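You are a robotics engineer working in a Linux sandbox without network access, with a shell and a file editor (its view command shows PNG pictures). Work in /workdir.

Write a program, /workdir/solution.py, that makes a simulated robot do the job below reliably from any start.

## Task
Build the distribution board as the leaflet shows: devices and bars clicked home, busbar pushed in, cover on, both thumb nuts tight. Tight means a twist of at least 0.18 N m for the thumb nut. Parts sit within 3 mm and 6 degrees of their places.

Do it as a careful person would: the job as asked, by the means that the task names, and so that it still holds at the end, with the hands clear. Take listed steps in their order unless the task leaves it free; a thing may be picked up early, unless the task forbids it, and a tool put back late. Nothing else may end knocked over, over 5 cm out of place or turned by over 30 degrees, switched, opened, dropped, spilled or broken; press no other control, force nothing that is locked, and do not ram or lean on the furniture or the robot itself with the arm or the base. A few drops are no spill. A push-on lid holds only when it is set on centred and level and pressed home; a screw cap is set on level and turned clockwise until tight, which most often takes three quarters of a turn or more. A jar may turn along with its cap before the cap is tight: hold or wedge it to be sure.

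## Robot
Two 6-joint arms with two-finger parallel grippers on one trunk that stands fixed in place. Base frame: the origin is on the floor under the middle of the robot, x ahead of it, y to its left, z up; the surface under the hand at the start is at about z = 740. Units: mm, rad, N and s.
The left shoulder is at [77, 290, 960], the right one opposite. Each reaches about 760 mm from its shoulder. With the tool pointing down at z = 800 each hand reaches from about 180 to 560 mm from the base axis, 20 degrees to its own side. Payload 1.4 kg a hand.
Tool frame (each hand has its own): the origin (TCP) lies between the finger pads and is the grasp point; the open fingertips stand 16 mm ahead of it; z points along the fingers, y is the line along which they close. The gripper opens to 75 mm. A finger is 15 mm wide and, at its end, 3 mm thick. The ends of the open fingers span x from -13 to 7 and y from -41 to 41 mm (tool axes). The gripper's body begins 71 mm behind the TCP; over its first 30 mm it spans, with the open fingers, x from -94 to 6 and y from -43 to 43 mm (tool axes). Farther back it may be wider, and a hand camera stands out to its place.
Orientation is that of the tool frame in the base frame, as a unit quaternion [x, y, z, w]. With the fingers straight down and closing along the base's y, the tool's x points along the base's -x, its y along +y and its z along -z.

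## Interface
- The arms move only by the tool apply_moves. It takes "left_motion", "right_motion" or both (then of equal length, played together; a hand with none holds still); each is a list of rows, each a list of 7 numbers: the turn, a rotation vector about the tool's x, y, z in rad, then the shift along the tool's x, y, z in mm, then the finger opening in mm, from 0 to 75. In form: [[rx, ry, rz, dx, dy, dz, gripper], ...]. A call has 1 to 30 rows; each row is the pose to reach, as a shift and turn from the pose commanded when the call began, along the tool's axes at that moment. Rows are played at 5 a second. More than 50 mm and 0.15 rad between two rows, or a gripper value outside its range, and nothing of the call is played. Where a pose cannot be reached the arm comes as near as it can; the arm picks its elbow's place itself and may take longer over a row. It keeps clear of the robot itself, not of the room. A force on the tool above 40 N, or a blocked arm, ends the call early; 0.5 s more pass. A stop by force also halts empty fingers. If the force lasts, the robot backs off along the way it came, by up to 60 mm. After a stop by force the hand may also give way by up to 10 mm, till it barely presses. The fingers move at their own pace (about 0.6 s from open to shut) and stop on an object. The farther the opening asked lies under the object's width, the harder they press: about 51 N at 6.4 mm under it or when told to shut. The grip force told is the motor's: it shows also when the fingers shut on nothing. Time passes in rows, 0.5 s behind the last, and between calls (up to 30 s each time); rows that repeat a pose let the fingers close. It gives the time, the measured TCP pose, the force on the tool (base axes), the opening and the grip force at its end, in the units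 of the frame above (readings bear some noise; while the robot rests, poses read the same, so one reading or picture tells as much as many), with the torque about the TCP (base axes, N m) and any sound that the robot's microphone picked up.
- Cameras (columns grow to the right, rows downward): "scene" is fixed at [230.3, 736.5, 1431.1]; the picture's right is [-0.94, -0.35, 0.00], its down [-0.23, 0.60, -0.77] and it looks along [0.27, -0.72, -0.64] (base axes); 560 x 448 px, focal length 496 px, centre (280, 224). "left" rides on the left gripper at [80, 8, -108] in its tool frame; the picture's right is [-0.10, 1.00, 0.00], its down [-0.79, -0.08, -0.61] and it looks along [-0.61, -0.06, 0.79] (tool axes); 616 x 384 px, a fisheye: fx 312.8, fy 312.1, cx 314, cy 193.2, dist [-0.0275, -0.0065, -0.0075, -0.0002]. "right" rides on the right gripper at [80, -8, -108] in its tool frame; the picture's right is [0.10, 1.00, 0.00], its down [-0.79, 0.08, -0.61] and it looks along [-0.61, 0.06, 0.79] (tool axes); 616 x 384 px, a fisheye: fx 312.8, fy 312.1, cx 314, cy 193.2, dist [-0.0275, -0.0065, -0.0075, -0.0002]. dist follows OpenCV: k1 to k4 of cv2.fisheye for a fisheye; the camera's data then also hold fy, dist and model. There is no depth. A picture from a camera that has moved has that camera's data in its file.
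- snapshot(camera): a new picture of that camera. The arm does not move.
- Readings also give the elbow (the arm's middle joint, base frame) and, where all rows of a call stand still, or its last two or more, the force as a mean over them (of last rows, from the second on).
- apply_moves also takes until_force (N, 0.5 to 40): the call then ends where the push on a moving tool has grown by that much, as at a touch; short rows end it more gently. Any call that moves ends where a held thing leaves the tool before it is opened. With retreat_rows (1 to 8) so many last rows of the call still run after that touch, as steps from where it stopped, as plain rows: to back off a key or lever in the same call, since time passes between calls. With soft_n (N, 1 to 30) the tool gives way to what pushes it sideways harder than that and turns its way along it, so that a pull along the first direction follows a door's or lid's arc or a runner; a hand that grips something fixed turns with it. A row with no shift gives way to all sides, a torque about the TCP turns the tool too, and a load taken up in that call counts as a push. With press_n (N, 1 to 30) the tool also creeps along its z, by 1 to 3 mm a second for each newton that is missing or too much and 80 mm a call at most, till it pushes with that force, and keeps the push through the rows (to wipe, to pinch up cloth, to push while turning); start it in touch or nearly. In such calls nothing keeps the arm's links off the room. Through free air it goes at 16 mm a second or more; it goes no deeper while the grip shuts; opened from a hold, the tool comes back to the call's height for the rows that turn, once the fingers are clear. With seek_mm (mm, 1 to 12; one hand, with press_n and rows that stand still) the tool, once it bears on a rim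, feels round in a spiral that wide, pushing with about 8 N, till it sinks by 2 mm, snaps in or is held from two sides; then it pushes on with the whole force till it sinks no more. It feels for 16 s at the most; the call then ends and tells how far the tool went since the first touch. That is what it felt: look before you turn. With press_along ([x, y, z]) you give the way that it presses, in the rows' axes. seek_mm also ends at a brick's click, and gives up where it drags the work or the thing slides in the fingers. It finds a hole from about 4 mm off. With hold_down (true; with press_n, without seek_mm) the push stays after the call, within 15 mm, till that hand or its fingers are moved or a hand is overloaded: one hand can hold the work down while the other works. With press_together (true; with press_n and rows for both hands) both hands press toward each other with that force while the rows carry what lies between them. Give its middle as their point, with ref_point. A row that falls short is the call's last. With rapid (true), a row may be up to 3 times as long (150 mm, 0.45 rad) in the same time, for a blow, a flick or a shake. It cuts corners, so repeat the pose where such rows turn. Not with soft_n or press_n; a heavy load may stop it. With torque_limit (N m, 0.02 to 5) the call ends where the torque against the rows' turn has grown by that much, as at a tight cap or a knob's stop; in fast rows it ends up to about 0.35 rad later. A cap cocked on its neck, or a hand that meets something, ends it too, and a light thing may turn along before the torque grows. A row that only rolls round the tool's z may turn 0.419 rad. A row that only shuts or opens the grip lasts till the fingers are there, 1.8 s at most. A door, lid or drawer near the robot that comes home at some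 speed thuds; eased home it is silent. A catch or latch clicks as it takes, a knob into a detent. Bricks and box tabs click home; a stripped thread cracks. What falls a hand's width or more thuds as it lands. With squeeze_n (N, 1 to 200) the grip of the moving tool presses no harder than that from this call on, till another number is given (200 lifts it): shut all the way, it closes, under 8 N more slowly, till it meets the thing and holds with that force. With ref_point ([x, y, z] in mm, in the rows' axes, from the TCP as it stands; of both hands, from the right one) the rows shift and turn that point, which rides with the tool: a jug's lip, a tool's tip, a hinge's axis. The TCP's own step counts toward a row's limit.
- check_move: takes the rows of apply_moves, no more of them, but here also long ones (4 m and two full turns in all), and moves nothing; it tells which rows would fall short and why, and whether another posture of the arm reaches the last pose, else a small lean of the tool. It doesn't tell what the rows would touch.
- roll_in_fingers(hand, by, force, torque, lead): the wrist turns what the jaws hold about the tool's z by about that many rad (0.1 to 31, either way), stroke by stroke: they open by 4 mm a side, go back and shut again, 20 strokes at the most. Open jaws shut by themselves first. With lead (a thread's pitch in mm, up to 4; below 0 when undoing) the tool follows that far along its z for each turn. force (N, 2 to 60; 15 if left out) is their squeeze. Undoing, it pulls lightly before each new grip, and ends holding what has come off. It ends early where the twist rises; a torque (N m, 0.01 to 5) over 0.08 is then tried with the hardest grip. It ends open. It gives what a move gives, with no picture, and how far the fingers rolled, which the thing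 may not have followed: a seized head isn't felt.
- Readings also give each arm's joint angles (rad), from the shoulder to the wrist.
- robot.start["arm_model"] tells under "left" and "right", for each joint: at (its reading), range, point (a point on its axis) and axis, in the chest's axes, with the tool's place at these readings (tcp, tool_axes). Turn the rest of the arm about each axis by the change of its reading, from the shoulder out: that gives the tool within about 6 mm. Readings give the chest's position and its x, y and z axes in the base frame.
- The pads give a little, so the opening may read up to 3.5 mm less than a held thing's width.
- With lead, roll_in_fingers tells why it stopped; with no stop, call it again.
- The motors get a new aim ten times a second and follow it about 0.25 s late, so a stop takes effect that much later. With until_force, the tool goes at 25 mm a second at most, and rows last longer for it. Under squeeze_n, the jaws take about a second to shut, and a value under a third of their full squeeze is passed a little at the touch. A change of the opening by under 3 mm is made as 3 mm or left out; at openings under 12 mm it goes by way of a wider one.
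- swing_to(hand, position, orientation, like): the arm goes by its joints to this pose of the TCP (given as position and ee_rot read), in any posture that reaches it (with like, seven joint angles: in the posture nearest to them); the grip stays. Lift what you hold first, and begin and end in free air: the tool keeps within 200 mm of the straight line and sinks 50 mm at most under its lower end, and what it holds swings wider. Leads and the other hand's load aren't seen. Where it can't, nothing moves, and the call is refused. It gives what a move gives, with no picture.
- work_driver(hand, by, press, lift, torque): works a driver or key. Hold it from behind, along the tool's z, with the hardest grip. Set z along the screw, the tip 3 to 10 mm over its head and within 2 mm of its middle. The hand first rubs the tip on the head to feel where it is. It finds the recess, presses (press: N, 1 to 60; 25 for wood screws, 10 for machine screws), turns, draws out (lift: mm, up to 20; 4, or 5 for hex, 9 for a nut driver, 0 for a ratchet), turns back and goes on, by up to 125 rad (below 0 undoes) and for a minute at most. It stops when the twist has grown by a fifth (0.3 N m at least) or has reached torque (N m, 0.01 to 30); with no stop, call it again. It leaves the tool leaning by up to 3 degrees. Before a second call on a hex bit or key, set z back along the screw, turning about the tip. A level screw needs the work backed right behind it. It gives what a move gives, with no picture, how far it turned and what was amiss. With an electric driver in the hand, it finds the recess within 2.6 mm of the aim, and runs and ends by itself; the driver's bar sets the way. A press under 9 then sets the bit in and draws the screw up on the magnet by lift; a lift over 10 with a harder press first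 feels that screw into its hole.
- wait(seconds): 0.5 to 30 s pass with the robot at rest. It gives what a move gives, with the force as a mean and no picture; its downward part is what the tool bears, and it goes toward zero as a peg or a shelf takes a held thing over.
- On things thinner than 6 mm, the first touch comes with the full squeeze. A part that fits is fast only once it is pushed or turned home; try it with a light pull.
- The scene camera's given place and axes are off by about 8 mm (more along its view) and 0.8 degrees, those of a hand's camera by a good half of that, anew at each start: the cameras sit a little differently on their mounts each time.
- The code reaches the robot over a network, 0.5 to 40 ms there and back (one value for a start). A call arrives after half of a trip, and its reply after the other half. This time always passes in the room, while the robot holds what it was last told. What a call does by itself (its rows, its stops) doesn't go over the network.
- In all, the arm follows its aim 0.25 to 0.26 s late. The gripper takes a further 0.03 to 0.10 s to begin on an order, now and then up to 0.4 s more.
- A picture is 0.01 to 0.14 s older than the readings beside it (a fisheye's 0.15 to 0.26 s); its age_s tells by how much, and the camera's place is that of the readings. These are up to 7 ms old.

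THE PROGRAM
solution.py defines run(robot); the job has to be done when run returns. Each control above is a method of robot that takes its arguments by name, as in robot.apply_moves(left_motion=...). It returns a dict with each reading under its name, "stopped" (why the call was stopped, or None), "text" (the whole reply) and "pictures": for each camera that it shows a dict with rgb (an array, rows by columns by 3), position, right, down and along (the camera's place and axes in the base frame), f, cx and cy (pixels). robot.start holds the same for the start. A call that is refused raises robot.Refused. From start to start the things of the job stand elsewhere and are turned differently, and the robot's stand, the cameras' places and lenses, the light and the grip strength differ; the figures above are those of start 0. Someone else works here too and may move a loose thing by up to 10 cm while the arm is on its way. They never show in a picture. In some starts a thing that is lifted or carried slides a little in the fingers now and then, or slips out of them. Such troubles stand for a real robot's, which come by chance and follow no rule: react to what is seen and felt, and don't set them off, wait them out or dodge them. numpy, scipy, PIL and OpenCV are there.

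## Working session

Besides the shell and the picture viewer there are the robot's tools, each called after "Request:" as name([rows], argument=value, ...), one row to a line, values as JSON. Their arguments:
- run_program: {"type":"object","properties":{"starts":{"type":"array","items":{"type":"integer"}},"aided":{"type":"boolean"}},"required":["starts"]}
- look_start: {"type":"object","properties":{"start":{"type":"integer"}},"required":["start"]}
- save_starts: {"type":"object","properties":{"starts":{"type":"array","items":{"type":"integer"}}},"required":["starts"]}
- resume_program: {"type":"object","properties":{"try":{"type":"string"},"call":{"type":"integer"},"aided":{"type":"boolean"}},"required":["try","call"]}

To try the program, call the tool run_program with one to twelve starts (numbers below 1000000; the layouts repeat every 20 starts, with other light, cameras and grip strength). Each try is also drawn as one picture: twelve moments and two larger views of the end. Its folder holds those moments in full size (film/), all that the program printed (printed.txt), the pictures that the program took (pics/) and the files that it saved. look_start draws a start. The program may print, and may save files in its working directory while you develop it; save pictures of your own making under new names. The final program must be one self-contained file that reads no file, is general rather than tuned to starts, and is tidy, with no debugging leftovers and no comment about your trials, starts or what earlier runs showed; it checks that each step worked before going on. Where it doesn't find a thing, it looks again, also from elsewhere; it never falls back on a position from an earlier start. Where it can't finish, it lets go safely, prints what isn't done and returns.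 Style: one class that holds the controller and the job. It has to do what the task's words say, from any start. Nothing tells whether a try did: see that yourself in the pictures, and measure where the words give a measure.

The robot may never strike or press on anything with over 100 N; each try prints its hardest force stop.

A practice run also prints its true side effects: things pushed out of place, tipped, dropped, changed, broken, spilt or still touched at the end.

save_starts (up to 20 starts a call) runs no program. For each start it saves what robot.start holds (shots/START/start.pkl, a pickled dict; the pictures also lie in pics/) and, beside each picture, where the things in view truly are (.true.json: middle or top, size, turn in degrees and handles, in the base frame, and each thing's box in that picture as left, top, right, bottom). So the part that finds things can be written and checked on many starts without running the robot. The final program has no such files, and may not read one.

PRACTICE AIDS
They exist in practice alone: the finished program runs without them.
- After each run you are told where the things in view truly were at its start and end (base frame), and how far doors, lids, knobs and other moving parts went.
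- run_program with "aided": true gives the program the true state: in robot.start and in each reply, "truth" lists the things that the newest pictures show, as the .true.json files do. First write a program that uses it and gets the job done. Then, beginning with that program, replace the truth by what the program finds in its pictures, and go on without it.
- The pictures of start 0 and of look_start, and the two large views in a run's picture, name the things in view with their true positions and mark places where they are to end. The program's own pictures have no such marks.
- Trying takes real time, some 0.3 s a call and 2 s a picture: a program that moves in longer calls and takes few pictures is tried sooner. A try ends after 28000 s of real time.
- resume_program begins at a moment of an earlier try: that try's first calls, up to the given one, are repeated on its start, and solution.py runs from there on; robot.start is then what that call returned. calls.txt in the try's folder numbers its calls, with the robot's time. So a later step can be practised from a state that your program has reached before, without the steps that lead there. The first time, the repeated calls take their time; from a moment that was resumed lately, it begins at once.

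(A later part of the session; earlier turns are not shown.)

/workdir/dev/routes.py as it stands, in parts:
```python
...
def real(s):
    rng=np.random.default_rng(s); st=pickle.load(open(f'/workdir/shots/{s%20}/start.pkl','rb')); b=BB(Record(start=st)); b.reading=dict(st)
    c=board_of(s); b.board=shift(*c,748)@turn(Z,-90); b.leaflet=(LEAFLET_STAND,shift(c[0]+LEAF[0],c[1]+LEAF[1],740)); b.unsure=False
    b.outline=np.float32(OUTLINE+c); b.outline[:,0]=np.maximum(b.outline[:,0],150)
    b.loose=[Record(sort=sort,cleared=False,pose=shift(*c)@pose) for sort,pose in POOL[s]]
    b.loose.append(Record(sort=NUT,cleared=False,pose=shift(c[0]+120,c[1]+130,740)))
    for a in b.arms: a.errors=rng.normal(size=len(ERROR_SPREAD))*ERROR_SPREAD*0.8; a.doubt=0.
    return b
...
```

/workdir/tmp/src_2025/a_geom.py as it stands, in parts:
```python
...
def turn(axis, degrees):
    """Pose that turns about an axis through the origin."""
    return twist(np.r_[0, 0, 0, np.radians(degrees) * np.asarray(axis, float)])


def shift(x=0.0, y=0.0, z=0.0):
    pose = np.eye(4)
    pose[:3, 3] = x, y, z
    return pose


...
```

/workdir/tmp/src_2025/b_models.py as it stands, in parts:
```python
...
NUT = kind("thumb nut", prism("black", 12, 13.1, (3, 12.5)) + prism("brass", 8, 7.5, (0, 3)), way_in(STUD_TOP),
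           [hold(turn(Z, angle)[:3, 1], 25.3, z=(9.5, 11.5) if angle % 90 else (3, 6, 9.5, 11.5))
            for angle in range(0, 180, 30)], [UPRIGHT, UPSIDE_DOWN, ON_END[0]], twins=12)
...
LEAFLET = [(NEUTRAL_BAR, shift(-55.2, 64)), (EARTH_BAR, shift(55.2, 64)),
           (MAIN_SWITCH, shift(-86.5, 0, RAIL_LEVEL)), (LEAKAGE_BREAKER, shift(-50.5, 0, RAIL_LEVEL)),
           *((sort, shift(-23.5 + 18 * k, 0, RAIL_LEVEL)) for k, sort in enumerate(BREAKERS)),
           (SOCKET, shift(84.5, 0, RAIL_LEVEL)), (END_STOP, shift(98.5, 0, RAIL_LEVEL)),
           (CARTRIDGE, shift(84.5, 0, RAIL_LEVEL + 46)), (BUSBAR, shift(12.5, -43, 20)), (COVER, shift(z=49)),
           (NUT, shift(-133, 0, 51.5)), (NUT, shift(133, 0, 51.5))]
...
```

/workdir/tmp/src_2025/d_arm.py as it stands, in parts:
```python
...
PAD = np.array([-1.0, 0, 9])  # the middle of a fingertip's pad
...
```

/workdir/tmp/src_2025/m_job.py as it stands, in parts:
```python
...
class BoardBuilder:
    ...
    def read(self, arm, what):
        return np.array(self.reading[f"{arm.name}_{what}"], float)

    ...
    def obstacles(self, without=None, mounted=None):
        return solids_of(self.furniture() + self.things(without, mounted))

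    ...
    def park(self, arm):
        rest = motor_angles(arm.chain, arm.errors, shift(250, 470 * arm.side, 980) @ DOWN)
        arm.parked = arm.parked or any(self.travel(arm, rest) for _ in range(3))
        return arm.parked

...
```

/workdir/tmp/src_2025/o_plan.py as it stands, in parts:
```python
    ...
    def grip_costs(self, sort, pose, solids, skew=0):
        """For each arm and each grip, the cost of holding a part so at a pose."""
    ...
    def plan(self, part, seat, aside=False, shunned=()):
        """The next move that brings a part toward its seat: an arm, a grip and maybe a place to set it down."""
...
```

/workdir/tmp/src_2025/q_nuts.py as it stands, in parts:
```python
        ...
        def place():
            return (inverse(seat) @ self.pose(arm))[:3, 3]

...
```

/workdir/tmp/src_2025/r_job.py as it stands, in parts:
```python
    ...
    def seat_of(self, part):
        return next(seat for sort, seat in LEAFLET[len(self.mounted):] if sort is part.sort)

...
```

```bash
cd /workdir && cat > dev/flipnut.py <<'EOF'
import sys
src=open('/workdir/dev/routes.py').read().split("if __name__=='__main__'")[0]
exec(src)
SEED=12
def scene(s,n=16):
    b=real(s); b.mounted=[Record(sort=so,seat=se,pose=b.board@se) for so,se in LEAFLET[:n]]; b.loose=[]
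    for a in b.arms: b.park(a)
    return b
if __name__=='__main__':
  b=scene(12); print(b.board[:3,3])
  for name,st in zip(('up','down','end'),NUT.stances):
    for xy in ((400,-290),(330,-290),(266,-291),(400,0),(420,250)):
        p=Record(sort=NUT,cleared=False,pose=shift(*xy,740)@turn(Z,17)@st); b.loose=[p]
        t=time.time(); f=b.grip_costs(NUT,p.pose,b.obstacles(without=p)); m=b.plan(p,b.seat_of(p))
        print(name,xy,'first',f.min(1).round(1),np.isfinite(f).sum(1),'cost %.1f taking %.1f'%(m.cost,m.taking),None if m.place is None else m.place[:3,2:].T.round(1).tolist(),'%.1fs'%(time.time()-t))
  g=NUT.grips; print(len(g.costs))
  for z in (3,6,9.5,11.5):
    pad=g.poses@np.r_[PAD,1]; k=np.abs(pad[:,2]-z)<.01
    lean=np.degrees(np.arccos(-g.poses[k,2,2])).round(); print(z,k.sum(),sorted(set(lean.tolist())),g.costs[k].min().round(2) if k.any() else None)
EOF
python dev/flipnut.py; cat src/q_nuts.py; cat src/n_find.py
```

```text
[ 495. -130.  748.]
up (400, -290) first [0.4 inf] [57  0] cost 9.9 taking 2.4 None 3.7s
up (330, -290) first [0.3 2.8] [178   6] cost 9.9 taking 2.4 None 3.0s
up (266, -291) first [0.4 2.2] [158   7] cost 9.9 taking 2.5 None 3.0s
up (400, 0) first [4. 4.] [2 2] cost 11.6 taking 4.2 None 4.0s
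up (420, 250) first [2.9 0.3] [  4 205] cost 17.9 taking 1.7 [[0.0, 0.0, 1.0], [280.0, 80.0, 740.0]] 3.1s
down (400, -290) first [2.1 inf] [2 0] cost inf taking inf None 3.1s
down (330, -290) first [0.8 inf] [25  0] cost inf taking inf None 3.0s
down (266, -291) first [0.8 inf] [26  0] cost inf taking inf None 3.1s
down (400, 0) first [inf inf] [0 0] cost inf taking inf None 3.8s
down (420, 250) first [inf 0.8] [ 0 27] cost inf taking inf None 3.0s
end (400, -290) first [0.2 2.7] [99  3] cost 30.7 taking 2.2 None 3.1s
end (330, -290) first [0.3 0.9] [119  10] cost 30.7 taking 2.2 None 3.0s
end (266, -291) first [0.3 0.8] [112  15] cost 30.7 taking 2.2 None 3.0s
end (400, 0) first [inf inf] [0 0] cost inf taking inf None 3.1s
end (420, 250) first [inf 0.3] [  0 112] cost 38.6 taking 1.6 [[0.6, -0.8, 0.0], [276.0, 4.8, 752.7]] 3.1s
2304
3 288 [0.0, 5.0, 10.0, 15.0, 20.0, 25.0, 30.0, 35.0, 40.0, 45.0, 50.0, 55.0, 60.0, 65.0, 70.0, 75.0, 80.0, 85.0, 90.0, 95.0, 100.0, 105.0, 110.0, 115.0, 120.0, 125.0, 130.0, 135.0, 140.0, 145.0, 150.0, 155.0, 160.0, 165.0, 170.0, 175.0, 180.0] 1.01
6 288 [0.0, 5.0, 10.0, 15.0, 20.0, 25.0, 30.0, 35.0, 40.0, 45.0, 50.0, 55.0, 60.0, 65.0, 70.0, 75.0, 80.0, 85.0, 90.0, 95.0, 100.0, 105.0, 110.0, 115.0, 120.0, 125.0, 130.0, 135.0, 140.0, 145.0, 150.0, 155.0, 160.0, 165.0, 170.0, 175.0, 180.0] 0.91
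9.5 864 [0.0, 5.0, 10.0, 15.0, 20.0, 25.0, 30.0, 35.0, 40.0, 45.0, 50.0, 55.0, 60.0, 65.0, 70.0, 75.0, 80.0, 85.0, 90.0, 95.0, 100.0, 105.0, 110.0, 115.0, 120.0, 125.0, 130.0, 135.0, 140.0, 145.0, 150.0, 155.0, 160.0, 165.0, 170.0, 175.0, 180.0] 0.91
11.5 864 [0.0, 5.0, 10.0, 15.0, 20.0, 25.0, 30.0, 35.0, 40.0, 45.0, 50.0, 55.0, 60.0, 65.0, 70.0, 75.0, 80.0, 85.0, 90.0, 95.0, 100.0, 105.0, 110.0, 115.0, 120.0, 125.0, 130.0, 135.0, 140.0, 145.0, 150.0, 155.0, 160.0, 165.0, 170.0, 175.0, 180.0] 0.91
    # ---- thumb nuts

    def find_stud(self, arm, seat):
        """Feels the held nut onto its stud; tells whether it sank.

        The camera errs mostly along its line of sight, so the height of a touch also tells the error sideways."""
        sight = inverse(seat)[:3, :3] @ (seat[:3, 3] + STUD_TOP * Z - (self.tool(arm) @ arm.mount)[:3, 3])
        slant = sight[:2] / sight[2]

        def place():
            return (inverse(seat) @ self.pose(arm))[:3, 3]

        def touch(spot, height):
            self.glide(arm, seat @ shift(*place()[:2], height + 7))
            self.settle(arm, seat @ shift(*spot, height + 6), 0.9, tries=5)
            self.servo(arm, seat @ shift(*spot, height + 2))
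            self.push(arm, seat @ shift(*spot, height - 3), -2 * Z)
            return place()[2]

        # Of two touches this far apart, at least one meets the stud's top rather than the hole.
        top = max(touch(unit(slant)[::-1] * (aside, -aside), STUD_TOP) for aside in (3, -3))
        centre = slant * (top + FLEX - STUD_TOP)
        self.log("NUT top", top, centre)  # dev
        for attempt in range(4 if abs(top - STUD_TOP) < 8 else 0):
            touch(centre, top)
            drag = 1.0
            for count in range(10 + 5 * attempt):
                miss = place() - (*centre, top)
                self.log("  chord", count, miss, drag)  # dev
                if miss[2] < -1.8 or np.linalg.norm(miss[:2]) > 5.5:
                    break
                spot = centre + min(1.2 + 0.25 * count, 3.5) * np.array([np.cos(2.4 * count), np.sin(2.4 * count)])
                way = unit(spot - place()[:2])
                self.push(arm, seat @ shift(*spot, top), seat[:3, :3] @ np.r_[drag * way, -2.5], step=6.0)
                drag = np.clip(drag + 0.25 * (spot - place()[:2]) @ way, 0, 4.5)
            self.push(arm, seat @ shift(*place()[:2], top - 6), -4 * Z)
            if 4.5 < top - place()[2] < 9 and np.linalg.norm(place()[:2] - centre) < 9:
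                self.push(arm, self.pose(arm), -Z)
                return True
        return False

    def stroke_ends(self, arm, seat):
        """How far, in degrees, the hand may turn about a stud: counterclockwise and clockwise.
        A nearly stretched arm strays from its aim, so the elbow stays well bent."""
        solids, elbow = self.obstacles(), min(self.angles(arm)[2] - 0.1, 0.6)

        def free(degrees):
            tool = seat @ turn(Z, degrees) @ centred(arm.grip)
            return (slack_at(arm, tool) > 0.06 and motor_angles(arm.chain, arm.errors, tool)[2] > elbow
                    and np.isfinite(self.room_cost(arm, tool, arm.width, solids)))

        return [[0, *itertools.takewhile(free, range(0, 48 * step, step))][-1] for step in (5, -5)]

    def sweep(self, arm, seat, start, end, force=0):
        """Rows that turn the hand about a stud, bearing down on it."""
        return [self.bearing(arm, seat @ turn(Z, degrees), -force * Z)
                for degrees in np.linspace(start, end, int(abs(end - start) / 7.5) + 2)]

    def grip_anew(self, arm, seat, start):
        """Lets go of a nut on its stud, turns the hand back and grips again; after a miss, less far back."""
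        nut, end, rest = arm.held, arm.spin, self.sweep(arm, seat, arm.spin, arm.spin)
        arm.grip = centred(arm.grip)
        for quarters in range(4):
            back = self.sweep(arm, seat, arm.spin, spin := start + (end - start) * quarters // 4)
            openings = [0] * len(rest) + [arm.width + SPARE] * (len(back) + 2) + [0] * 3
            arm.held = None
            self.play(arm, rest + back[:1] + back + back[-1:] * 4, openings)
            arm.held, arm.spin, rest = nut, spin, []
            if not self.slipped(arm):
                break
            self.log("NUT MISSED", quarters)  # dev

    def turn_nut(self, arm, seat, start, end):
        """Turns the held nut in strokes between two angles, as far as a thread goes; tells whether it resists."""
        way, torque = np.sign(end - start), 0
        while self.holding(arm) and torque < TIGHT and -180 < self.turned < THREAD:
            if arm.spin == end:
                self.grip_anew(arm, seat, start)
            else:
                step = way * min(abs(end - arm.spin), 3 if torque > 0.22 else 10 if self.turned > 5.5 * 360 else 52)
                self.play(arm, self.sweep(arm, seat, arm.spin, arm.spin + step, 3)[1:], 0)
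                arm.spin, self.turned = arm.spin + step, self.turned - step
                torque = -way * self.read(arm, "ft_torque")[2]
                self.log("NUT step", self.turned, arm.spin, untwist(inverse(seat @ turn(Z, arm.spin)) @ self.pose(arm))[[0,1,2,5]] * [1,1,1,57.3], torque, self.read(arm, "width"), self.probe(arm, seat))  # dev
        return arm.held is not None and torque >= TIGHT

    def screw_down(self, arm, seat):
        """Turns down the held nut, which sits on its stud; tells whether it is tight. One that jams is taken off."""
        nut, arm.grip, arm.spin = arm.held, inverse(seat) @ self.tool(arm), 0
        start, end = self.stroke_ends(arm, seat)
        start -= (start - end) % 45 * (start - end > 45)
        self.log("NUT ends", start, end)  # dev
        if start - end > 15 and self.turn_nut(arm, seat, start, end):
            if self.turned > THREAD / 2:
                self.let_go(arm)
                return True
            self.turn_nut(arm, seat, end, start)
        if arm.held and 0 < self.turned < THREAD:
            self.let_go(arm)
            self.lose(nut)
        elif arm.held:
            self.turned = 0
            self.glide(arm, shift(z=18) @ self.pose(arm))
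        return False

    def screw_on(self, arm, seat):
        """Puts the held nut on its stud and turns it down; tells whether it is tight."""
        self.turned = 0
        if self.find_stud(arm, seat):
            return self.screw_down(arm, seat)
        self.glide(arm, shift(z=18) @ self.pose(arm))
        return False

    def on_stud(self, part):
        """Whether a loose part is a nut that sits on the stud whose turn it is."""
        sort, seat = LEAFLET[len(self.mounted)]
        place = inverse(self.board @ seat) @ part.pose
        return part.sort is sort is NUT and np.linalg.norm(place[:2, 3]) < 7 and place[2, 3] < STUD_TOP - 2

    def finish_nut(self, nut):
        """Goes on with a nut that sits on its stud; tells whether a hand can reach it."""
        move = self.plan(nut, self.seat_of(nut))
        self.log("RESUME NUT", move.cost, move.place is None, self.turned, (inverse(self.board @ move.seat) @ nut.pose)[:3, 3])  # dev
        if np.isfinite(move.cost) and self.pick(nut, move, lift=0):
            seat = self.board @ move.seat
            if self.screw_down(move.arm, shift(*(self.pose(move.arm) - seat)[:2, 3]) @ seat):
                self.tick_off(nut, move.seat)
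        return np.isfinite(move.cost)
    # ---- finding the parts

    def missing(self):
        """The sorts of the parts that are still needed and whose places are not known."""
        sorts = [sort for sort, _ in LEAFLET[len(self.mounted):]]
        for part in self.loose + [arm.held for arm in self.arms if arm.held]:
            sorts.remove(part.sort)
        return sorts

    def needed(self):
        """The loose parts that would do for the leaflet's next step."""
        return [part for part in self.loose if part.sort is LEAFLET[len(self.mounted)][0]]

    def lose(self, part):
        self.loose = [other for other in self.loose if other is not part]
        self.lost.append(part)
        self.unsure = True

    def readiest_arms(self):
        return sorted(self.arms, key=lambda arm: arm.parked)

    def survey(self, arm, variant=0):
        """Takes pictures of an arm's half of the table from all sides; each variant does so from other places."""
        for x, y, heading, lean in STATIONS:
            tool = (shift(x, y * arm.side, TABLE_TOP + 200) @ turn(Z, heading * arm.side + (0, 35, -35)[variant])
                    @ turn(Y, lean) @ DOWN)
            if self.travel(arm, motor_angles(arm.chain, arm.errors, tool), 0):
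                yield self.snap(arm)

    def circle(self, arms, spot, count, nearness=1.0):
        """Takes some pictures of a spot on the table from several sides."""
        target = np.array([*spot[:2], TABLE_TOP + PLATE])
        headings = [(arm, unit((target - arm.chain.foot) * (1, 1, 0))) for arm in arms]
        views = (self.look_at(arm, target, x * outward + y * arm.side * np.cross(Z, outward) - Z, nearness * distance)
                 for arm, outward in headings for x, y, distance in LOOKS)
        return itertools.islice(filter(None, views), count)

    def confirm(self, part):
        """Looks at the places where a part's mark may be, till it is clear which way round the part lies."""
        marks = [part.pose @ flip @ part.sort.mark.pose for flip in part.sort.mark.flips] if part.sort.mark else []
        for swing, mark in itertools.product((0, 50, -50), marks):
            margin = identify(part, [part.sort], self.things(without=part))
            self.log("confirm", part.sort.name, margin)  # dev
            if margin > 0.45:
                break
            direction = carry(turn(Z, swing), -mark[:3, 2]) - Z
            for arm in self.readiest_arms() if mark[2, 2] > -0.5 else ():
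                view = self.look_at(arm, mark[:3, 3], direction, 220)
                if view:
                    part.sights.append((view, self.refit(part, view).pose))
                    break

    def search(self, views, places):
        """Checks the known parts that some views show, and looks for the missing ones: those that rest on the table
        wherever the views reach, and those that lie any other way near some poses."""
        for view in views:
            view.camera = true_pose(view.arm.chain, view.arm.errors, view.angles) @ view.arm.mount
        maps = np.array([paint_maps(views, layer) for layer in range(12)])
        if self.outline is None:
            self.outline, self.leaflet = table_outline(maps), (LEAFLET_STAND, find_leaflet(maps))
        for part in self.loose:
            shown = len(views_of(views, middle_of(part), 3)) == 3
            if shown and credit(examine(part, views, self.things(without=part))) < 0.33:
                self.log("GONE", part.sort.name, middle_of(part))  # dev
                self.lose(part)
        count = len(self.loose)
        self.loose += detect(views, maps, self.outline, self.missing(), [self.leaflet] + self.things())
        for place in places:
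            if self.missing() and len(views_of(views, place[:3, 3] * (1, 1, 0) + TABLE_TOP * Z, 3)) == 3:
                fallen = detect_fallen(views, self.missing(), place, [self.leaflet] + self.things(), self.outline)
                self.log("HUNT", place[:3, 3], fallen is not None)  # dev
                self.loose += [fallen] if fallen else []
        self.lost = [part for part in self.lost if part.sort in self.missing()]
        self.unsure = bool(self.missing())
        for part in self.loose[count:]:
            self.confirm(part)
            part.sights, part.cleared = [], False
            self.log("FOUND", part.sort.name, middle_of(part), part.pose[2, :3], part.edges, part.colours)  # dev

    def look_closer(self, views, visited):
        """While parts are missing, adds pictures of places where something unknown seems to lie, and searches there."""
        for _ in range(3):
            spots = odd_spots(views, [self.leaflet] + self.things(), self.outline) if self.missing() else ()
            spot = next((spot for spot in spots if all(np.linalg.norm(spot - other) > 40 for other in visited)), None)
            if spot is None:
                break
            self.log("ODD", spot)  # dev
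            visited.append(spot)
            views += self.circle(sorted(self.arms, key=lambda arm: -arm.side * spot[1]), spot, 5, 0.8)
            self.search(views, [shift(*spot)])

    def find_board(self, arm):
        """Looks for the board till enough views show it to calibrate an arm; gives these views, or none at all."""
        views = []
        for spot in BOARD_SPOTS:
            spot = self.board[:2, 3] if any(other.sightings for other in self.arms) else spot
            views += [view for view in self.circle([arm], spot, 6 + 2 * len(views)) if self.sight_board(view, spot)]
            if len(views) >= 4:
                return views
        return []

    def look_round(self):
        """Calibrates both arms on the board, and finds the parts; tells whether the board was found."""
        views = []
        for arm in self.arms:
            self.park(arm)
        for arm in self.arms:
            self.find_mount(arm)
            sightings = self.find_board(arm)
            if not sightings:
                return False
            views += [*sightings, *self.survey(arm)]
        self.log("SURVEYED")  # dev
        self.search(views, [])
        self.look_closer(views, [])
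        return True

    def find_missing(self):
        """Looks for a lost part, first where it was and then all over; one that is needed now is sought the longest."""
        views, visited, arms = [], [], self.readiest_arms()
        rounds = [self.circle(arms, middle_of(part), 6, 0.8) for part in self.lost[-1:]]
        rounds += [itertools.chain(self.circle([arm], self.board[:3, 3], 4), self.survey(arm, variant))
                   for variant in range(3) for arm in arms]
        for number, pictures in enumerate(rounds):
            if self.unsure and number < 3 or not self.needed():
                self.log("SEARCH", number, [sort.name for sort in self.missing()])  # dev
                views += pictures
                if views:
                    self.search(views, [part.pose @ shift(*part.sort.middle) for part in reversed(self.lost)])
                    self.look_closer(views, visited)
        self.unsure = False
```

```bash
cd /workdir && cat dev/build.py; cat dev/lib.py | head -30; grep -n "def resting" -A14 src/*.py; grep -n "def grounded" -A14 src/*.py; ls runs/055_start412 | head; wc -l runs/055_start412/calls.txt; tail -3 runs/055_start412/calls.txt | cut -c1-200; grep -n "def __init__" -A32 src/m_job.py
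```

```text
import sys,glob,re
def source():
    src=''
    for f in sorted(glob.glob('/workdir/src/[a-z]_*.py')):
        t=open(f).read().strip('\n')
        src+=('' if not src else '\n\n' if t.startswith('    ') else '\n\n\n')+t
    return src+'\n'
if __name__=='__main__':
    # build.py final | build.py dev [experiment.py ...] [NAME=value ...]
    src=source()
    if sys.argv[1]=='final':
        src=''.join(l for l in src.splitlines(True) if not l.rstrip().endswith('# dev'))
    else:
        src+='\n\n'+open('/workdir/dev/hooks.py').read()+''.join('\n'+(f+'\n' if '=' in f else open('/workdir/dev/'+f).read()) for f in sys.argv[2:])
    compile(src,'solution.py','exec'); open('/workdir/solution.py','w').write(src); print(len(src.splitlines()),'lines')
import glob, pickle, json, sys, os, re
from PIL import Image
sys.path.insert(0,'/workdir/dev'); import build as _b
open('/workdir/tmp/src.py','w').write(_b.source()); exec(compile(_b.source(),'/workdir/tmp/src.py','exec'))
np.set_printoptions(precision=2,suppress=True,linewidth=200)
def campose(p):
    T=np.eye(4); R=np.array([p['right'],p['down'],p['along']],float).T; u,_,v=np.linalg.svd(R); T[:3,:3]=u@v; T[:3,3]=p['position']; return T
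def oldlog(run):
    out=[]
    for tag,c,r,cmd,last in pickle.load(open(f'/workdir/runs/{run}/log.pkl','rb')):
        if c=='scene': continue
        p=r['pictures'][c]
        T=np.eye(4); T[:3,:3]=Rotation.from_quat(last[c+'_ee_rot']).as_matrix(); T[:3,3]=last[c+'_position']
        out.append(Record(hand=c,rgb=p['rgb'],lens=lens_of(p),pose=campose(p),tool=T,q=np.array(last[c+'_joint angles'])[[0,1,3,4,5,6]],width=last[c+'_width'],truth=r.get('truth'),last=last))
    return out
def zoom(rgb,boxx,sc,path,grid=20,gain=1.0,pts=()):
    x0,y0,x1,y1=boxx
    im=cv2.resize(np.clip(rgb[y0:y1,x0:x1]*gain,0,255).astype(np.uint8),None,fx=sc,fy=sc,interpolation=cv2.INTER_CUBIC)
    for P,col in pts:
        for u,v in P: cv2.circle(im,(int(((u-x0+.5)*sc-.5)*16),int(((v-y0+.5)*sc-.5)*16)),14,col,-1,cv2.LINE_AA,4)
    if grid:
        for x in range(-(-x0//grid)*grid,x1,grid): cv2.line(im,(int((x-x0+.5)*sc),0),(int((x-x0+.5)*sc),8),(255,255,0)); cv2.putText(im,str(x),(int((x-x0)*sc)-8,20),0,0.35,(255,255,0))
        for y in range(-(-y0//grid)*grid,y1,grid): cv2.line(im,(0,int((y-y0+.5)*sc)),(8,int((y-y0+.5)*sc)),(255,255,0)); cv2.putText(im,str(y),(10,int((y-y0)*sc)+5),0,0.35,(255,255,0))
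    if path: Image.fromarray(im).save(path)
    return im
def prep(v,mount=None):
    v.smooth=cv2.GaussianBlur(v.rgb.astype(np.float32),(0,0),0.6)
    v.mount=inverse(v.tool)@v.pose if mount is None else mount
    v.clear=gripper_mask(v.lens,v.mount,v.width)
    if mount is None: v.clear=cv2.erode(v.clear.astype(np.uint8),np.ones((1,1)))>0; dark=cv2.dilate((~v.clear).astype(np.uint8),np.ones((41,41)))>0; v.clear=~dark
src/e_detect.py:182:def resting(sort, pose):
src/e_detect.py-183-    return np.less(apart(grounded(sort, pose), pose), (5, 8)).all()
src/e_detect.py-184-
src/e_detect.py-185-
src/e_detect.py-186-def settled(sort, pose):
src/e_detect.py-187-    return grounded(sort, pose) if resting(sort, pose) else pose
src/e_detect.py-188-
src/e_detect.py-189-
src/e_detect.py-190-def middle_of(part):
src/e_detect.py-191-    return carry(part.pose, part.sort.middle)
src/e_detect.py-192-
src/e_detect.py-193-
src/e_detect.py-194-def righted(guess):
src/e_detect.py-195-    """The guess that a part is not upside down after all."""
src/e_detect.py-196-    middle = shift(*guess.sort.middle)
src/e_detect.py:174:def grounded(sort, pose):
src/e_detect.py-175-    """The nearest pose in which a part rests on the table."""
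src/e_detect.py-176-    stance = max(sort.stances, key=lambda candidate: candidate[2, :3] @ pose[2, :3])
src/e_detect.py-177-    spin = pose[:3, :3] @ stance[:3, :3].T
src/e_detect.py-178-    rested = turn(Z, np.degrees(np.arctan2(spin[1, 0] - spin[0, 1], spin[0, 0] + spin[1, 1]))) @ stance
src/e_detect.py-179-    return shift(*(carry(pose, sort.middle) - carry(rested, sort.middle))[:2], TABLE_TOP) @ rested
src/e_detect.py-180-
src/e_detect.py-181-
src/e_detect.py-182-def resting(sort, pose):
src/e_detect.py-183-    return np.less(apart(grounded(sort, pose), pose), (5, 8)).all()
src/e_detect.py-184-
src/e_detect.py-185-
src/e_detect.py-186-def settled(sort, pose):
src/e_detect.py-187-    return grounded(sort, pose) if resting(sort, pose) else pose
src/e_detect.py-188-
calls.txt
film
film.png
pics
printed.txt
solution.py
1480 runs/055_start412/calls.txt
1478 1958.3 s apply_moves
1479 1958.3 s snapshot
1480 1976.7 s apply_moves
50:    def __init__(self, robot):
51-        self.robot = robot
52-        self.reading = robot.start
53-        self.arms = [self.new_arm("right", -1), self.new_arm("left", 1)]
54-        # Till they have been seen, the board and the leaflet count only as things to keep clear of.
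55-        self.board = shift(*BOARD_SPOTS[0], TABLE_TOP + PLATE) @ turn(Z, -90)
56-        self.leaflet = (LEAFLET_STAND, shift(665, BOARD_SPOTS[0][1], TABLE_TOP))
57-        self.outline = None  # of the table
58-        self.loose, self.lost, self.mounted = [], [], []
59-        self.unsure = True  # whether parts may lie where none are known
60-        self.mishaps = []  # arms and tool poses that have failed, which plans shun
61-        self.clicks = 0  # catches heard to take since the last part was fitted, less those heard to pop
62-        self.turned = 0  # degrees, of the nut that is being screwed on
63-
64-    def new_arm(self, name, side):
65-        start = self.robot.start
66-        picture = start["pictures"][name]
67-        arm = Record(name=name, side=side, errors=np.zeros(len(ERROR_SPREAD)), sightings=[], held=None, grip=np.eye(4),
68-                     chain=chain_of(start["arm_model"][name], np.array(start["chest position"])), trim=np.zeros(6),
69-                     opening=min(start[name + "_width"], 75), lens=lens_of(picture), doubt=1.0, spin=0, parked=False)
70-        arm.aim = self.read_pose(arm)
71-        axes = np.transpose([picture[key] for key in ("right", "down", "along")])
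72-        arm.mount = inverse(arm.aim) @ frame(axes, picture["position"])
73-        arm.balls = hand_balls(arm.mount[:3, 3])
74-        return arm
75-
76-    # ---- readings
77-
78-    def note(self, reply):
79-        self.reading = {**self.reading, **reply}
80-        sounds = " ".join(line for line in reply["text"].splitlines() if line.startswith("heard"))
81-        self.clicks += ("snap" in sounds or "click" in sounds) - ("pop" in sounds)
82-
```

```bash
cd /workdir && ls dev; cat dev/devtail.py 2>/dev/null | head -120
```

```text
bars.py
base0.py
base1.py
boards.py
build.py
cam.py
dettest.py
dettest2.py
dlib.py
drops.py
dt.sh
e1.py
e10.py
e11.py
e12.py
e2.py
e3.py
e4.py
e5.py
e6.py
e7.py
e8.py
e9.py
elbow.py
ends.py
ev.sh
fb2.py
fb3.py
fb4.py
fingfit.py
fingfit2.py
fitboard.py
flipnut.py
g365.py
grips.py
griptest.py
gsel.py
gsel2.py
gsel3.py
gsel4.py
gstat.py
gview.py
hooks.py
ht.sh
hunttest.py
ins.py
insp.py
jam.py
kfit.py
kfit2.py
kfit3.py
kin.py
leaf.py
lensfit.py
lg.sh
lib.py
mkhunt.py
mont.py
mont2.py
nuts.py
parts0.py
parts1.py
plantest.py
pt.sh
raw.sh
refits.py
res.py
res2.py
resid.py
routes.py
routes2.py
shorts.py
show.py
strokes.py
t1.py
t2.py
truthpose.py
unused.py
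walk.py
why.py
```

```bash
cd /workdir && cat dev/hooks.py dev/res.py; sed -n 1,49p src/m_job.py; sed -n 196,310p src/e_detect.py
```

```text
import pickle, time, os, json
np.set_printoptions(precision=2,suppress=True,linewidth=220)
_LOG=open('log.txt','w',buffering=1); _N=[0]; _T0=time.time()
class Counting:
    def __init__(self,r): self.r=r; self.start=r.start; self.Refused=r.Refused
    def __getattr__(self,k):
        f=getattr(self.r,k)
        def g(**kw): _N[0]+=1; return f(**kw)
        return g
def _log(self,*a): print('%.1f'%self.reading['clock'],*[('%.2f'%x if isinstance(x,float) else x) for x in a],file=_LOG)
def _extra(r): return ' | '.join(l[:300] for l in r['text'].split('\n') if not l.startswith(('left_','right_','chest','clock','stops so','right joints','left joints')))
LIMIT=2400
def _log_move(self,arm,rows,options):
    if self.reading['clock']>LIMIT: raise RuntimeError('time limit')
    r=self.reading; m=self.read_pose(arm)
    _log(self,'  #%d'%_N[0],arm.name[0],len(rows),'rows',m[:3,3].round(1),'err',(m[:3,3]-arm.aim[:3,3]).round(1),'F',self.read(arm,'ft_force'),'w',r[arm.name+'_width'],'g',r[arm.name+'_grasp_force'],options or '',_extra(r))
_V=[0]
def _log_view(self,view,reply):
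    view.n=_V[0]; _V[0]+=1; a=view.arm
    self.truth=reply.get('truth')
    pickle.dump(dict(hand=a.name,rgb=reply['pictures'][a.name]['rgb'],lens=a.lens,opening=view.opening,angles=view.angles,chain=a.chain,errors=a.errors,mount=a.mount,board=self.board,truth=reply.get('truth'),clock=self.reading['clock'],grip=a.grip,held=a.held and a.held.sort.name,loose=[(p.sort.name,p.pose) for p in self.loose],mounted=[(p.sort.name,p.seat) for p in self.mounted],other=[(o.chain,o.errors,self.angles(o)) for o in self.arms if o is not a][0]),open('v%03d.pkl'%view.n,'wb'))
    _log(self,'  #%d'%_N[0],'view',view.n,a.name)
def _log_plan(self,p,m):
    lean=lambda P:np.degrees(np.arccos(-(P@m.grip)[2,2]))
    self.log('PLAN',p.sort.name,m.arm.name,m.cost,'w',m.width,'lean',lean(p.pose),lean(self.board@m.seat if m.place is None else m.place),'skew',m.skew,'at',middle_of(p).round(),'seat' if m.place is None else m.place[:3,3],'real %.0f cpu %.0f'%(time.time()-_T0,time.process_time()))
_SHARED={**{s.name:s for s,_ in LEAFLET},**{'seat%d'%k:s for k,(_,s) in enumerate(LEAFLET)}}
def _checkpoint(self,tag,**extra):
    class P(pickle.Pickler):
        def persistent_id(s,o):
            for k,v in _SHARED.items():
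                if v is o: return k
    with open('cp%04d.pkl'%_N[0],'wb') as f: P(f).dump(({k:v for k,v in self.__dict__.items() if k not in('robot','reading','views')},extra))
    self.log('CHECKPOINT',tag,_N[0])
def restore(robot,run,call):
    class U(pickle.Unpickler):
        def persistent_load(s,k): return _SHARED[k]
    d,extra=U(open('/workdir/runs/%s/cp%04d.pkl'%(run,call),'rb')).load()
    b=BoardBuilder.__new__(BoardBuilder); b.__dict__.update(d); b.robot=Counting(robot); b.reading=robot.start; _N[0]=call
    return b,Record(**extra)
BoardBuilder.log=_log; BoardBuilder.log_move=_log_move; BoardBuilder.log_view=_log_view; BoardBuilder.log_plan=_log_plan; BoardBuilder.checkpoint=_checkpoint
BoardBuilder.probe=lambda *a:''
def run(robot):
    b,_=restore(robot,RUN,CALL)
    b.leaflet=(LEAFLET_STAND,b.leaflet[1]); BoardBuilder.look_round=lambda s:None
    b.work()
# ---------------------------------------------------------------- the controller

DOWN = turn(Y, 180)
SKEWS = (0, -12, 12, -24, 24)  # degrees by which closing fingers may turn a part that is hard to reach
STRETCH = 138.0  # how far the aim may lie from the tool before the arm counts as blocked
FLEX = 0.8  # how far the arm bends, unseen by its readings, under a light touch
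THREAD = 8 * 360  # more degrees than a thumb nut needs to run down its stud
TIGHT = 0.52  # N m on a thumb nut: what is asked, and what the joints' friction may add to the reading
RISES = (0, 20, 45, 75, 110, 150, 200, 260)  # how high a route may cross
MARGINS = ((18, 18), (18, 8), (8, 8), (8, 2.5))  # the room it leaves as it crosses, and on its way up and down
BOARD_SPOTS = [(500, -50), (480, 200), (480, -280), (360, 0)]  # where the board is sought, one after another
# Where the left hand takes pictures of the table: x, y, heading and lean. The right hand mirrors them.
STATIONS = [(280, 100, 0, 0), (280, 260, 0, 0), (520, 160, 90, 20), (560, 360, 120, 20), (260, 460, 15, 0),
            (400, 520, -60, 0), (440, 400, -90, 20), (520, 440, -90, 20), (560, 240, -120, 20)]
# How it looks at a place from several sides: the slopes of its line of sight, outward and sideways, and the distance.
LOOKS = [(0.6, 0.05, 350), (1.2, -0.1, 300), (0.65, 0.6, 300), (-0.1, 0.45, 290), (0.25, -0.3, 280), (0.75, -0.7, 280),
         (0, -0.8, 280), (-0.6, -0.2, 280), (-0.45, 0.8, 280), (1.1, 0.8, 300), (0.9, -0.3, 280), (1.5, 0.3, 320)]


def aimed_cameras(target, direction, distance, spins):
    """Camera poses, at several spins, that look along a direction and show a target clear of the shut fingers."""
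    ahead = unit(np.asarray(direction, float))
    across = unit(np.cross(ahead, Y if abs(ahead[1]) < 0.9 else X))
    sight = frame(np.c_[across, np.cross(ahead, across), ahead], target - distance * ahead)
    return np.array([sight @ turn(Z, spin) @ turn(X, -19) for spin in spins])


def behind_trunk(eyes, points):
    """Whether the top of the trunk hides points on the table."""
    edge, side, top = SHELF.high
    crossing = eyes + (points - eyes) * (eyes[..., 2:] - top) / np.maximum(eyes[..., 2:] - TABLE_TOP, 1)
    return (eyes[..., 2] > top) & (crossing[..., 0] < edge + 8) & (np.abs(crossing[..., 1]) < side)


def skewed(tools, degrees):
    """Tool poses turned about the upright through their pads."""
    turned = turn(Z, degrees) @ tools
    turned[..., :3, 3] += ((tools - turned) @ np.r_[PAD, 1])[..., :3]
    return turned


def centred(grip):
    """A grip on a thumb nut, moved to the middle of its rim."""
    return frame(grip[:3, :3], (0, 0, 12)) @ shift(*-PAD)


class BoardBuilder:
    """Drives the two arms and builds the distribution board."""

    middle = shift(*guess.sort.middle)
    return Record(sort=guess.sort, pose=grounded(guess.sort, guess.pose @ middle @ UPSIDE_DOWN @ inverse(middle)))


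def leeway(sort, pose, millimetres, degrees):
    """The firmness of a loose part. One that rests on the table may be elsewhere on it, but stays level with it."""
    level = (millimetres, millimetres, max(1.5, 5 - millimetres)), (0.3, 0.3, degrees)
    spreads = level if resting(sort, pose) else (min(millimetres, 3), 3)
    return firmness(inverse(pose) @ shift(*carry(pose, sort.middle)), *spreads)


def glance(guess, views, others):
    """A quick measure of how well a guess explains the colours in some views."""
    gains = [colour_gain(view, guess.sort.form, guess.pose, others, 3) for view in views_of(views, middle_of(guess), 4)]
    guess.gain, area = np.mean(gains, 0)
    return guess.gain / (area + 1)


def examine(guess, views, others):
    """Fits a guess to each view that shows it. Gives a part with the shares of its colours and edges that show."""
    sort, views = guess.sort, views_of(views, middle_of(guess), 8)
    pose = settled(sort, guess.pose)
    fits = [fit_pose([view], sort.form, pose, (8, 5, 3, 2), others, leeway(sort, pose, 6, 6), pose) for view in views]
    gain, area = np.mean([colour_gain(view, sort.form, fit.pose, others) for view, fit in zip(views, fits)], 0)
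    step = np.median([untwist(inverse(pose) @ fit.pose) for fit in fits], 0)
    pose = grounded(sort, pose @ twist(step)) if resting(sort, pose) else pose @ twist(step)
    return Record(sort=sort, pose=pose, gain=gain, colours=gain / (area + 1),
                  edges=np.average([fit.score for fit in fits], weights=[fit.count for fit in fits]),
                  sights=[(view, fit.pose) for view, fit in zip(views, fits)])


def credit(part):
    """About a half or more for a part that is there, and less than a third for one that is not."""
    return part.edges + 0.25 * min(part.colours, 0.4)


def mark_evidence(view, pose):
    """Above zero where a view shows yellow or green on a mark at a pose, and below where it should but does not."""
    pixels, shown = covers(view, carry(pose, list(itertools.product(range(-4, 5, 2), (-1.5, 0, 1.5), (-1, 0, 1)))))
    tone = tones(sample(view.smooth, pixels))
    tint = np.sort(np.clip(np.minimum(tone[:, 2], 1) - tone[:, 1], 0, 0.6))[-10:].mean()
    return shown.all() * max(unit(view.camera[:3, 3] - pose[:3, 3]) @ pose[:3, 2], 0) * (tint - 0.15)


def identify(part, sorts, others):
    """Gives a part the sort and the way round, among those with its outline, that its views show best.
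    Tells by how much that way round leads."""
    mark, options = part.sort.mark, []
    for sort in (sort for sort in sorts if np.allclose(sort.form.high, part.sort.form.high)):
        for flip in mark.flips if mark else [UPRIGHT]:
            evidence = sum(colour_gain(view, sort.form, pose @ flip, others)[0] / 400
                           + (mark_evidence(view, pose @ flip @ mark.pose) if mark else 0)
                           for view, pose in part.sights)
            options.append((evidence, sort, flip))
    options.sort(key=lambda option: -option[0])
    evidence, part.sort, flip = options[0]
    part.pose, part.sights = settled(part.sort, part.pose @ flip), [(view, pose @ flip) for view, pose in part.sights]
    return evidence - options[1][0] if mark else np.inf


def clash(form, pose, other, place):
    """Whether two shapes take up the same room."""
    if apart(pose, place)[0] > 500:
        return False
    return any(gaps(outer, carry(step, (inner.corners + inner.centre[:, None]).reshape(-1, 3) / 2)).min() < -1
               for inner, outer, step in ((form, other, inverse(place) @ pose), (other, form, inverse(pose) @ place)))


def detect(views, maps, outline, wanted, known):
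    """Finds parts of the wanted sorts among known things: the largest first, each against the rivals for its place."""
    found, wanted = [], list(wanted)
    cells = np.flatnonzero((ndimage.minimum_filter(maps[0, 0], 3) < 0.8) & (within(outline, GRID) > 14))
    for count in (3, 6, 12):
        others = known + [(part.sort.form, part.pose) for part in found]
        free = cells[gaps(solids_of(others), GRID.reshape(-1, 3)[cells] + 6 * Z).min(1) > 5]
        guesses = [guess for sort in distinct(wanted) for guess in likely_parts(maps, sort, free, count)
                   if not any(clash(sort.form, guess.pose, *other) for other in others)
                   and glance(guess, views, others) > 0.15]
        guesses.sort(key=lambda guess: -guess.gain)
        while guesses:
            first = guesses[0]
            rivals = [guess for guess in guesses if guess is first or guess.gain > 0.5 * first.gain
                      and clash(guess.sort.form, guess.pose, first.sort.form, first.pose)][:8]
            rivals += [righted(guess) for guess in rivals if guess.pose[2, 2] < -0.9]
            best = max((examine(guess, views, others) for guess in rivals), key=lambda part: part.gain * part.edges)
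            if best.edges > 0.2:
                identify(best, SORTS, others)
                best = examine(best, views, others)
            guesses = [guess for guess in guesses if not any(guess is rival for rival in rivals)]
            SEEN.append(Record(**{**vars(best), "sights": [0] * len(best.sights)}))  # dev
            if credit(best) > CREDIBLE and best.sort in wanted:
                found.append(best)
                others.append((best.sort.form, best.pose))
                wanted.remove(best.sort)
                guesses = [guess for guess in guesses if guess.sort in wanted
                           and not clash(guess.sort.form, guess.pose, *others[-1])]
    return found
SEEN = []  # dev


def heights(items, spots):
    """How high some shapes rise above spots on the table."""
    eye = spots.mean(0) + 3e4 * Z
    reach = cast_scene([(form, shift(*-eye) @ pose) for form, pose in items], unit(spots - eye))[0]
    return np.maximum(np.linalg.norm(spots - eye, axis=1) - reach, 0)


def top_spot(form, pose):
    """A flat place on top of a shape, near its middle."""
    steps = np.array(list(itertools.product(range(-40, 41, 2), range(-40, 41, 2), [0])))
    spots = steps + (*carry(pose, (form.low + form.high) / 2)[:2], TABLE_TOP)
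    rise = heights([(form, pose)], spots)
    rough = ndimage.morphological_gradient(rise.reshape(41, 41), 6).ravel()
    best = np.where(rise > 0, rough + np.linalg.norm(steps, axis=1) / 20, np.inf).argmin()
    return spots[best] + rise[best] * Z
```

```bash
cd /workdir && ls runs/055_start412/pics | sed -n '1,3p'; ls runs/055_start412/pics | grep png | tail -90 | tr '\n' ' '; echo; grep -n snapshot runs/055_start412/calls.txt | tail -95 | awk '{printf "%s(%s) ",$1,$2}'
```

```text
000_left.json
000_left.png
000_right.json
1547_left.png 158_left.png 169_left.png 172_left.png 176_left.png 179_left.png 182_left.png 185_left.png 190_right.png 193_right.png 205_right.png 217_right.png 220_right.png 231_right.png 242_left.png 245_left.png 260_left.png 263_left.png 266_left.png 271_left.png 274_left.png 277_left.png 282_right.png 294_right.png 317_right.png 320_right.png 336_left.png 340_left.png 349_left.png 359_right.png 370_right.png 393_right.png 396_right.png 410_left.png 421_left.png 432_right.png 435_right.png 446_right.png 450_right.png 473_right.png 477_left.png 488_left.png 513_left.png 516_left.png 519_left.png 529_left.png 557_left.png 562_right.png 576_right.png 593_right.png 604_right.png 625_right.png 630_right.png 633_right.png 643_right.png 663_right.png 666_right.png 670_right.png 681_right.png 703_right.png 706_right.png 718_right.png 721_right.png 743_right.png 746_right.png 750_right.png 760_right.png 768_right.png 778_right.png 799_right.png 803_left.png 806_left.png 817_left.png 831_right.png 841_right.png 863_right.png 866_right.png 869_right.png 881_right.png 902_right.png 905_right.png 908_right.png 919_right.png 929_right.png 942_right.png 964_right.png 967_right.png 977_right.png 987_right.png 990_right.png 
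886:886(1053.7) 908:908(1071.8) 911:911(1078.9) 921:921(1090.0) 930:930(1099.5) 933:933(1102.4) 943:943(1116.0) 960:960(1129.7) 963:963(1133.1) 966:966(1138.3) 976:976(1148.5) 994:994(1163.4) 997:997(1170.4) 1001:1001(1176.2) 1010:1010(1185.0) 1018:1018(1193.4) 1028:1028(1203.4) 1051:1051(1221.6) 1054:1054(1231.4) 1069:1069(1246.3) 1072:1072(1248.8) 1075:1075(1252.9) 1079:1079(1261.3) 1082:1082(1264.3) 1085:1085(1266.8) 1088:1088(1275.0) 1101:1101(1287.3) 1223:1223(1552.4) 1239:1239(1566.9) 1242:1242(1569.0) 1245:1245(1571.5) 1248:1248(1575.2) 1251:1251(1578.2) 1254:1254(1583.5) 1258:1258(1600.0) 1267:1267(1614.3) 1270:1270(1616.5) 1273:1273(1619.2) 1276:1276(1621.9) 1279:1279(1624.8) 1282:1282(1628.4) 1285:1285(1642.4) 1294:1294(1656.7) 1297:1297(1659.6) 1300:1300(1662.3) 1303:1303(1665.2) 1306:1306(1668.3) 1309:1309(1672.0) 1312:1312(1688.3) 1321:1321(1700.3) 1324:1324(1703.3) 1327:1327(1706.6) 1330:1330(1709.5) 1333:1333(1712.0) 1336:1336(1715.3) 1339:1339(1731.5) 1346:1346(1740.7) 1349:1349(1743.6) 1352:1352(1746.9) 1355:1355(1749.8) 1358:1358(1752.4) 1361:1361(1755.7) 1364:1364(1771.3) 1372:1372(1781.6) 1375:1375(1784.5) 1378:1378(1787.8) 1381:1381(1790.8) 1384:1384(1793.3) 1387:1387(1796.6) 1391:1391(1812.8) 1394:1394(1815.9) 1397:1397(1819.2) 1400:1400(1822.2) 1403:1403(1824.7) 1406:1406(1828.0) 1409:1409(1843.7) 1416:1416(1853.0) 1419:1419(1856.3) 1422:1422(1859.2) 1425:1425(1861.8) 1428:1428(1865.1) 1431:1431(1868.9) 1434:1434(1886.4) 1442:1442(1898.0) 1445:1445(1900.9) 1448:1448(1905.2) 1451:1451(1909.0) 1455:1455(1917.0) 1459:1459(1926.1) 1462:1462(1941.3) 1465:1465(1943.6) 1468:1468(1946.1) 1472:1472(1953.0) 1475:1475(1955.5) 1479:1479(1958.3) 
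```

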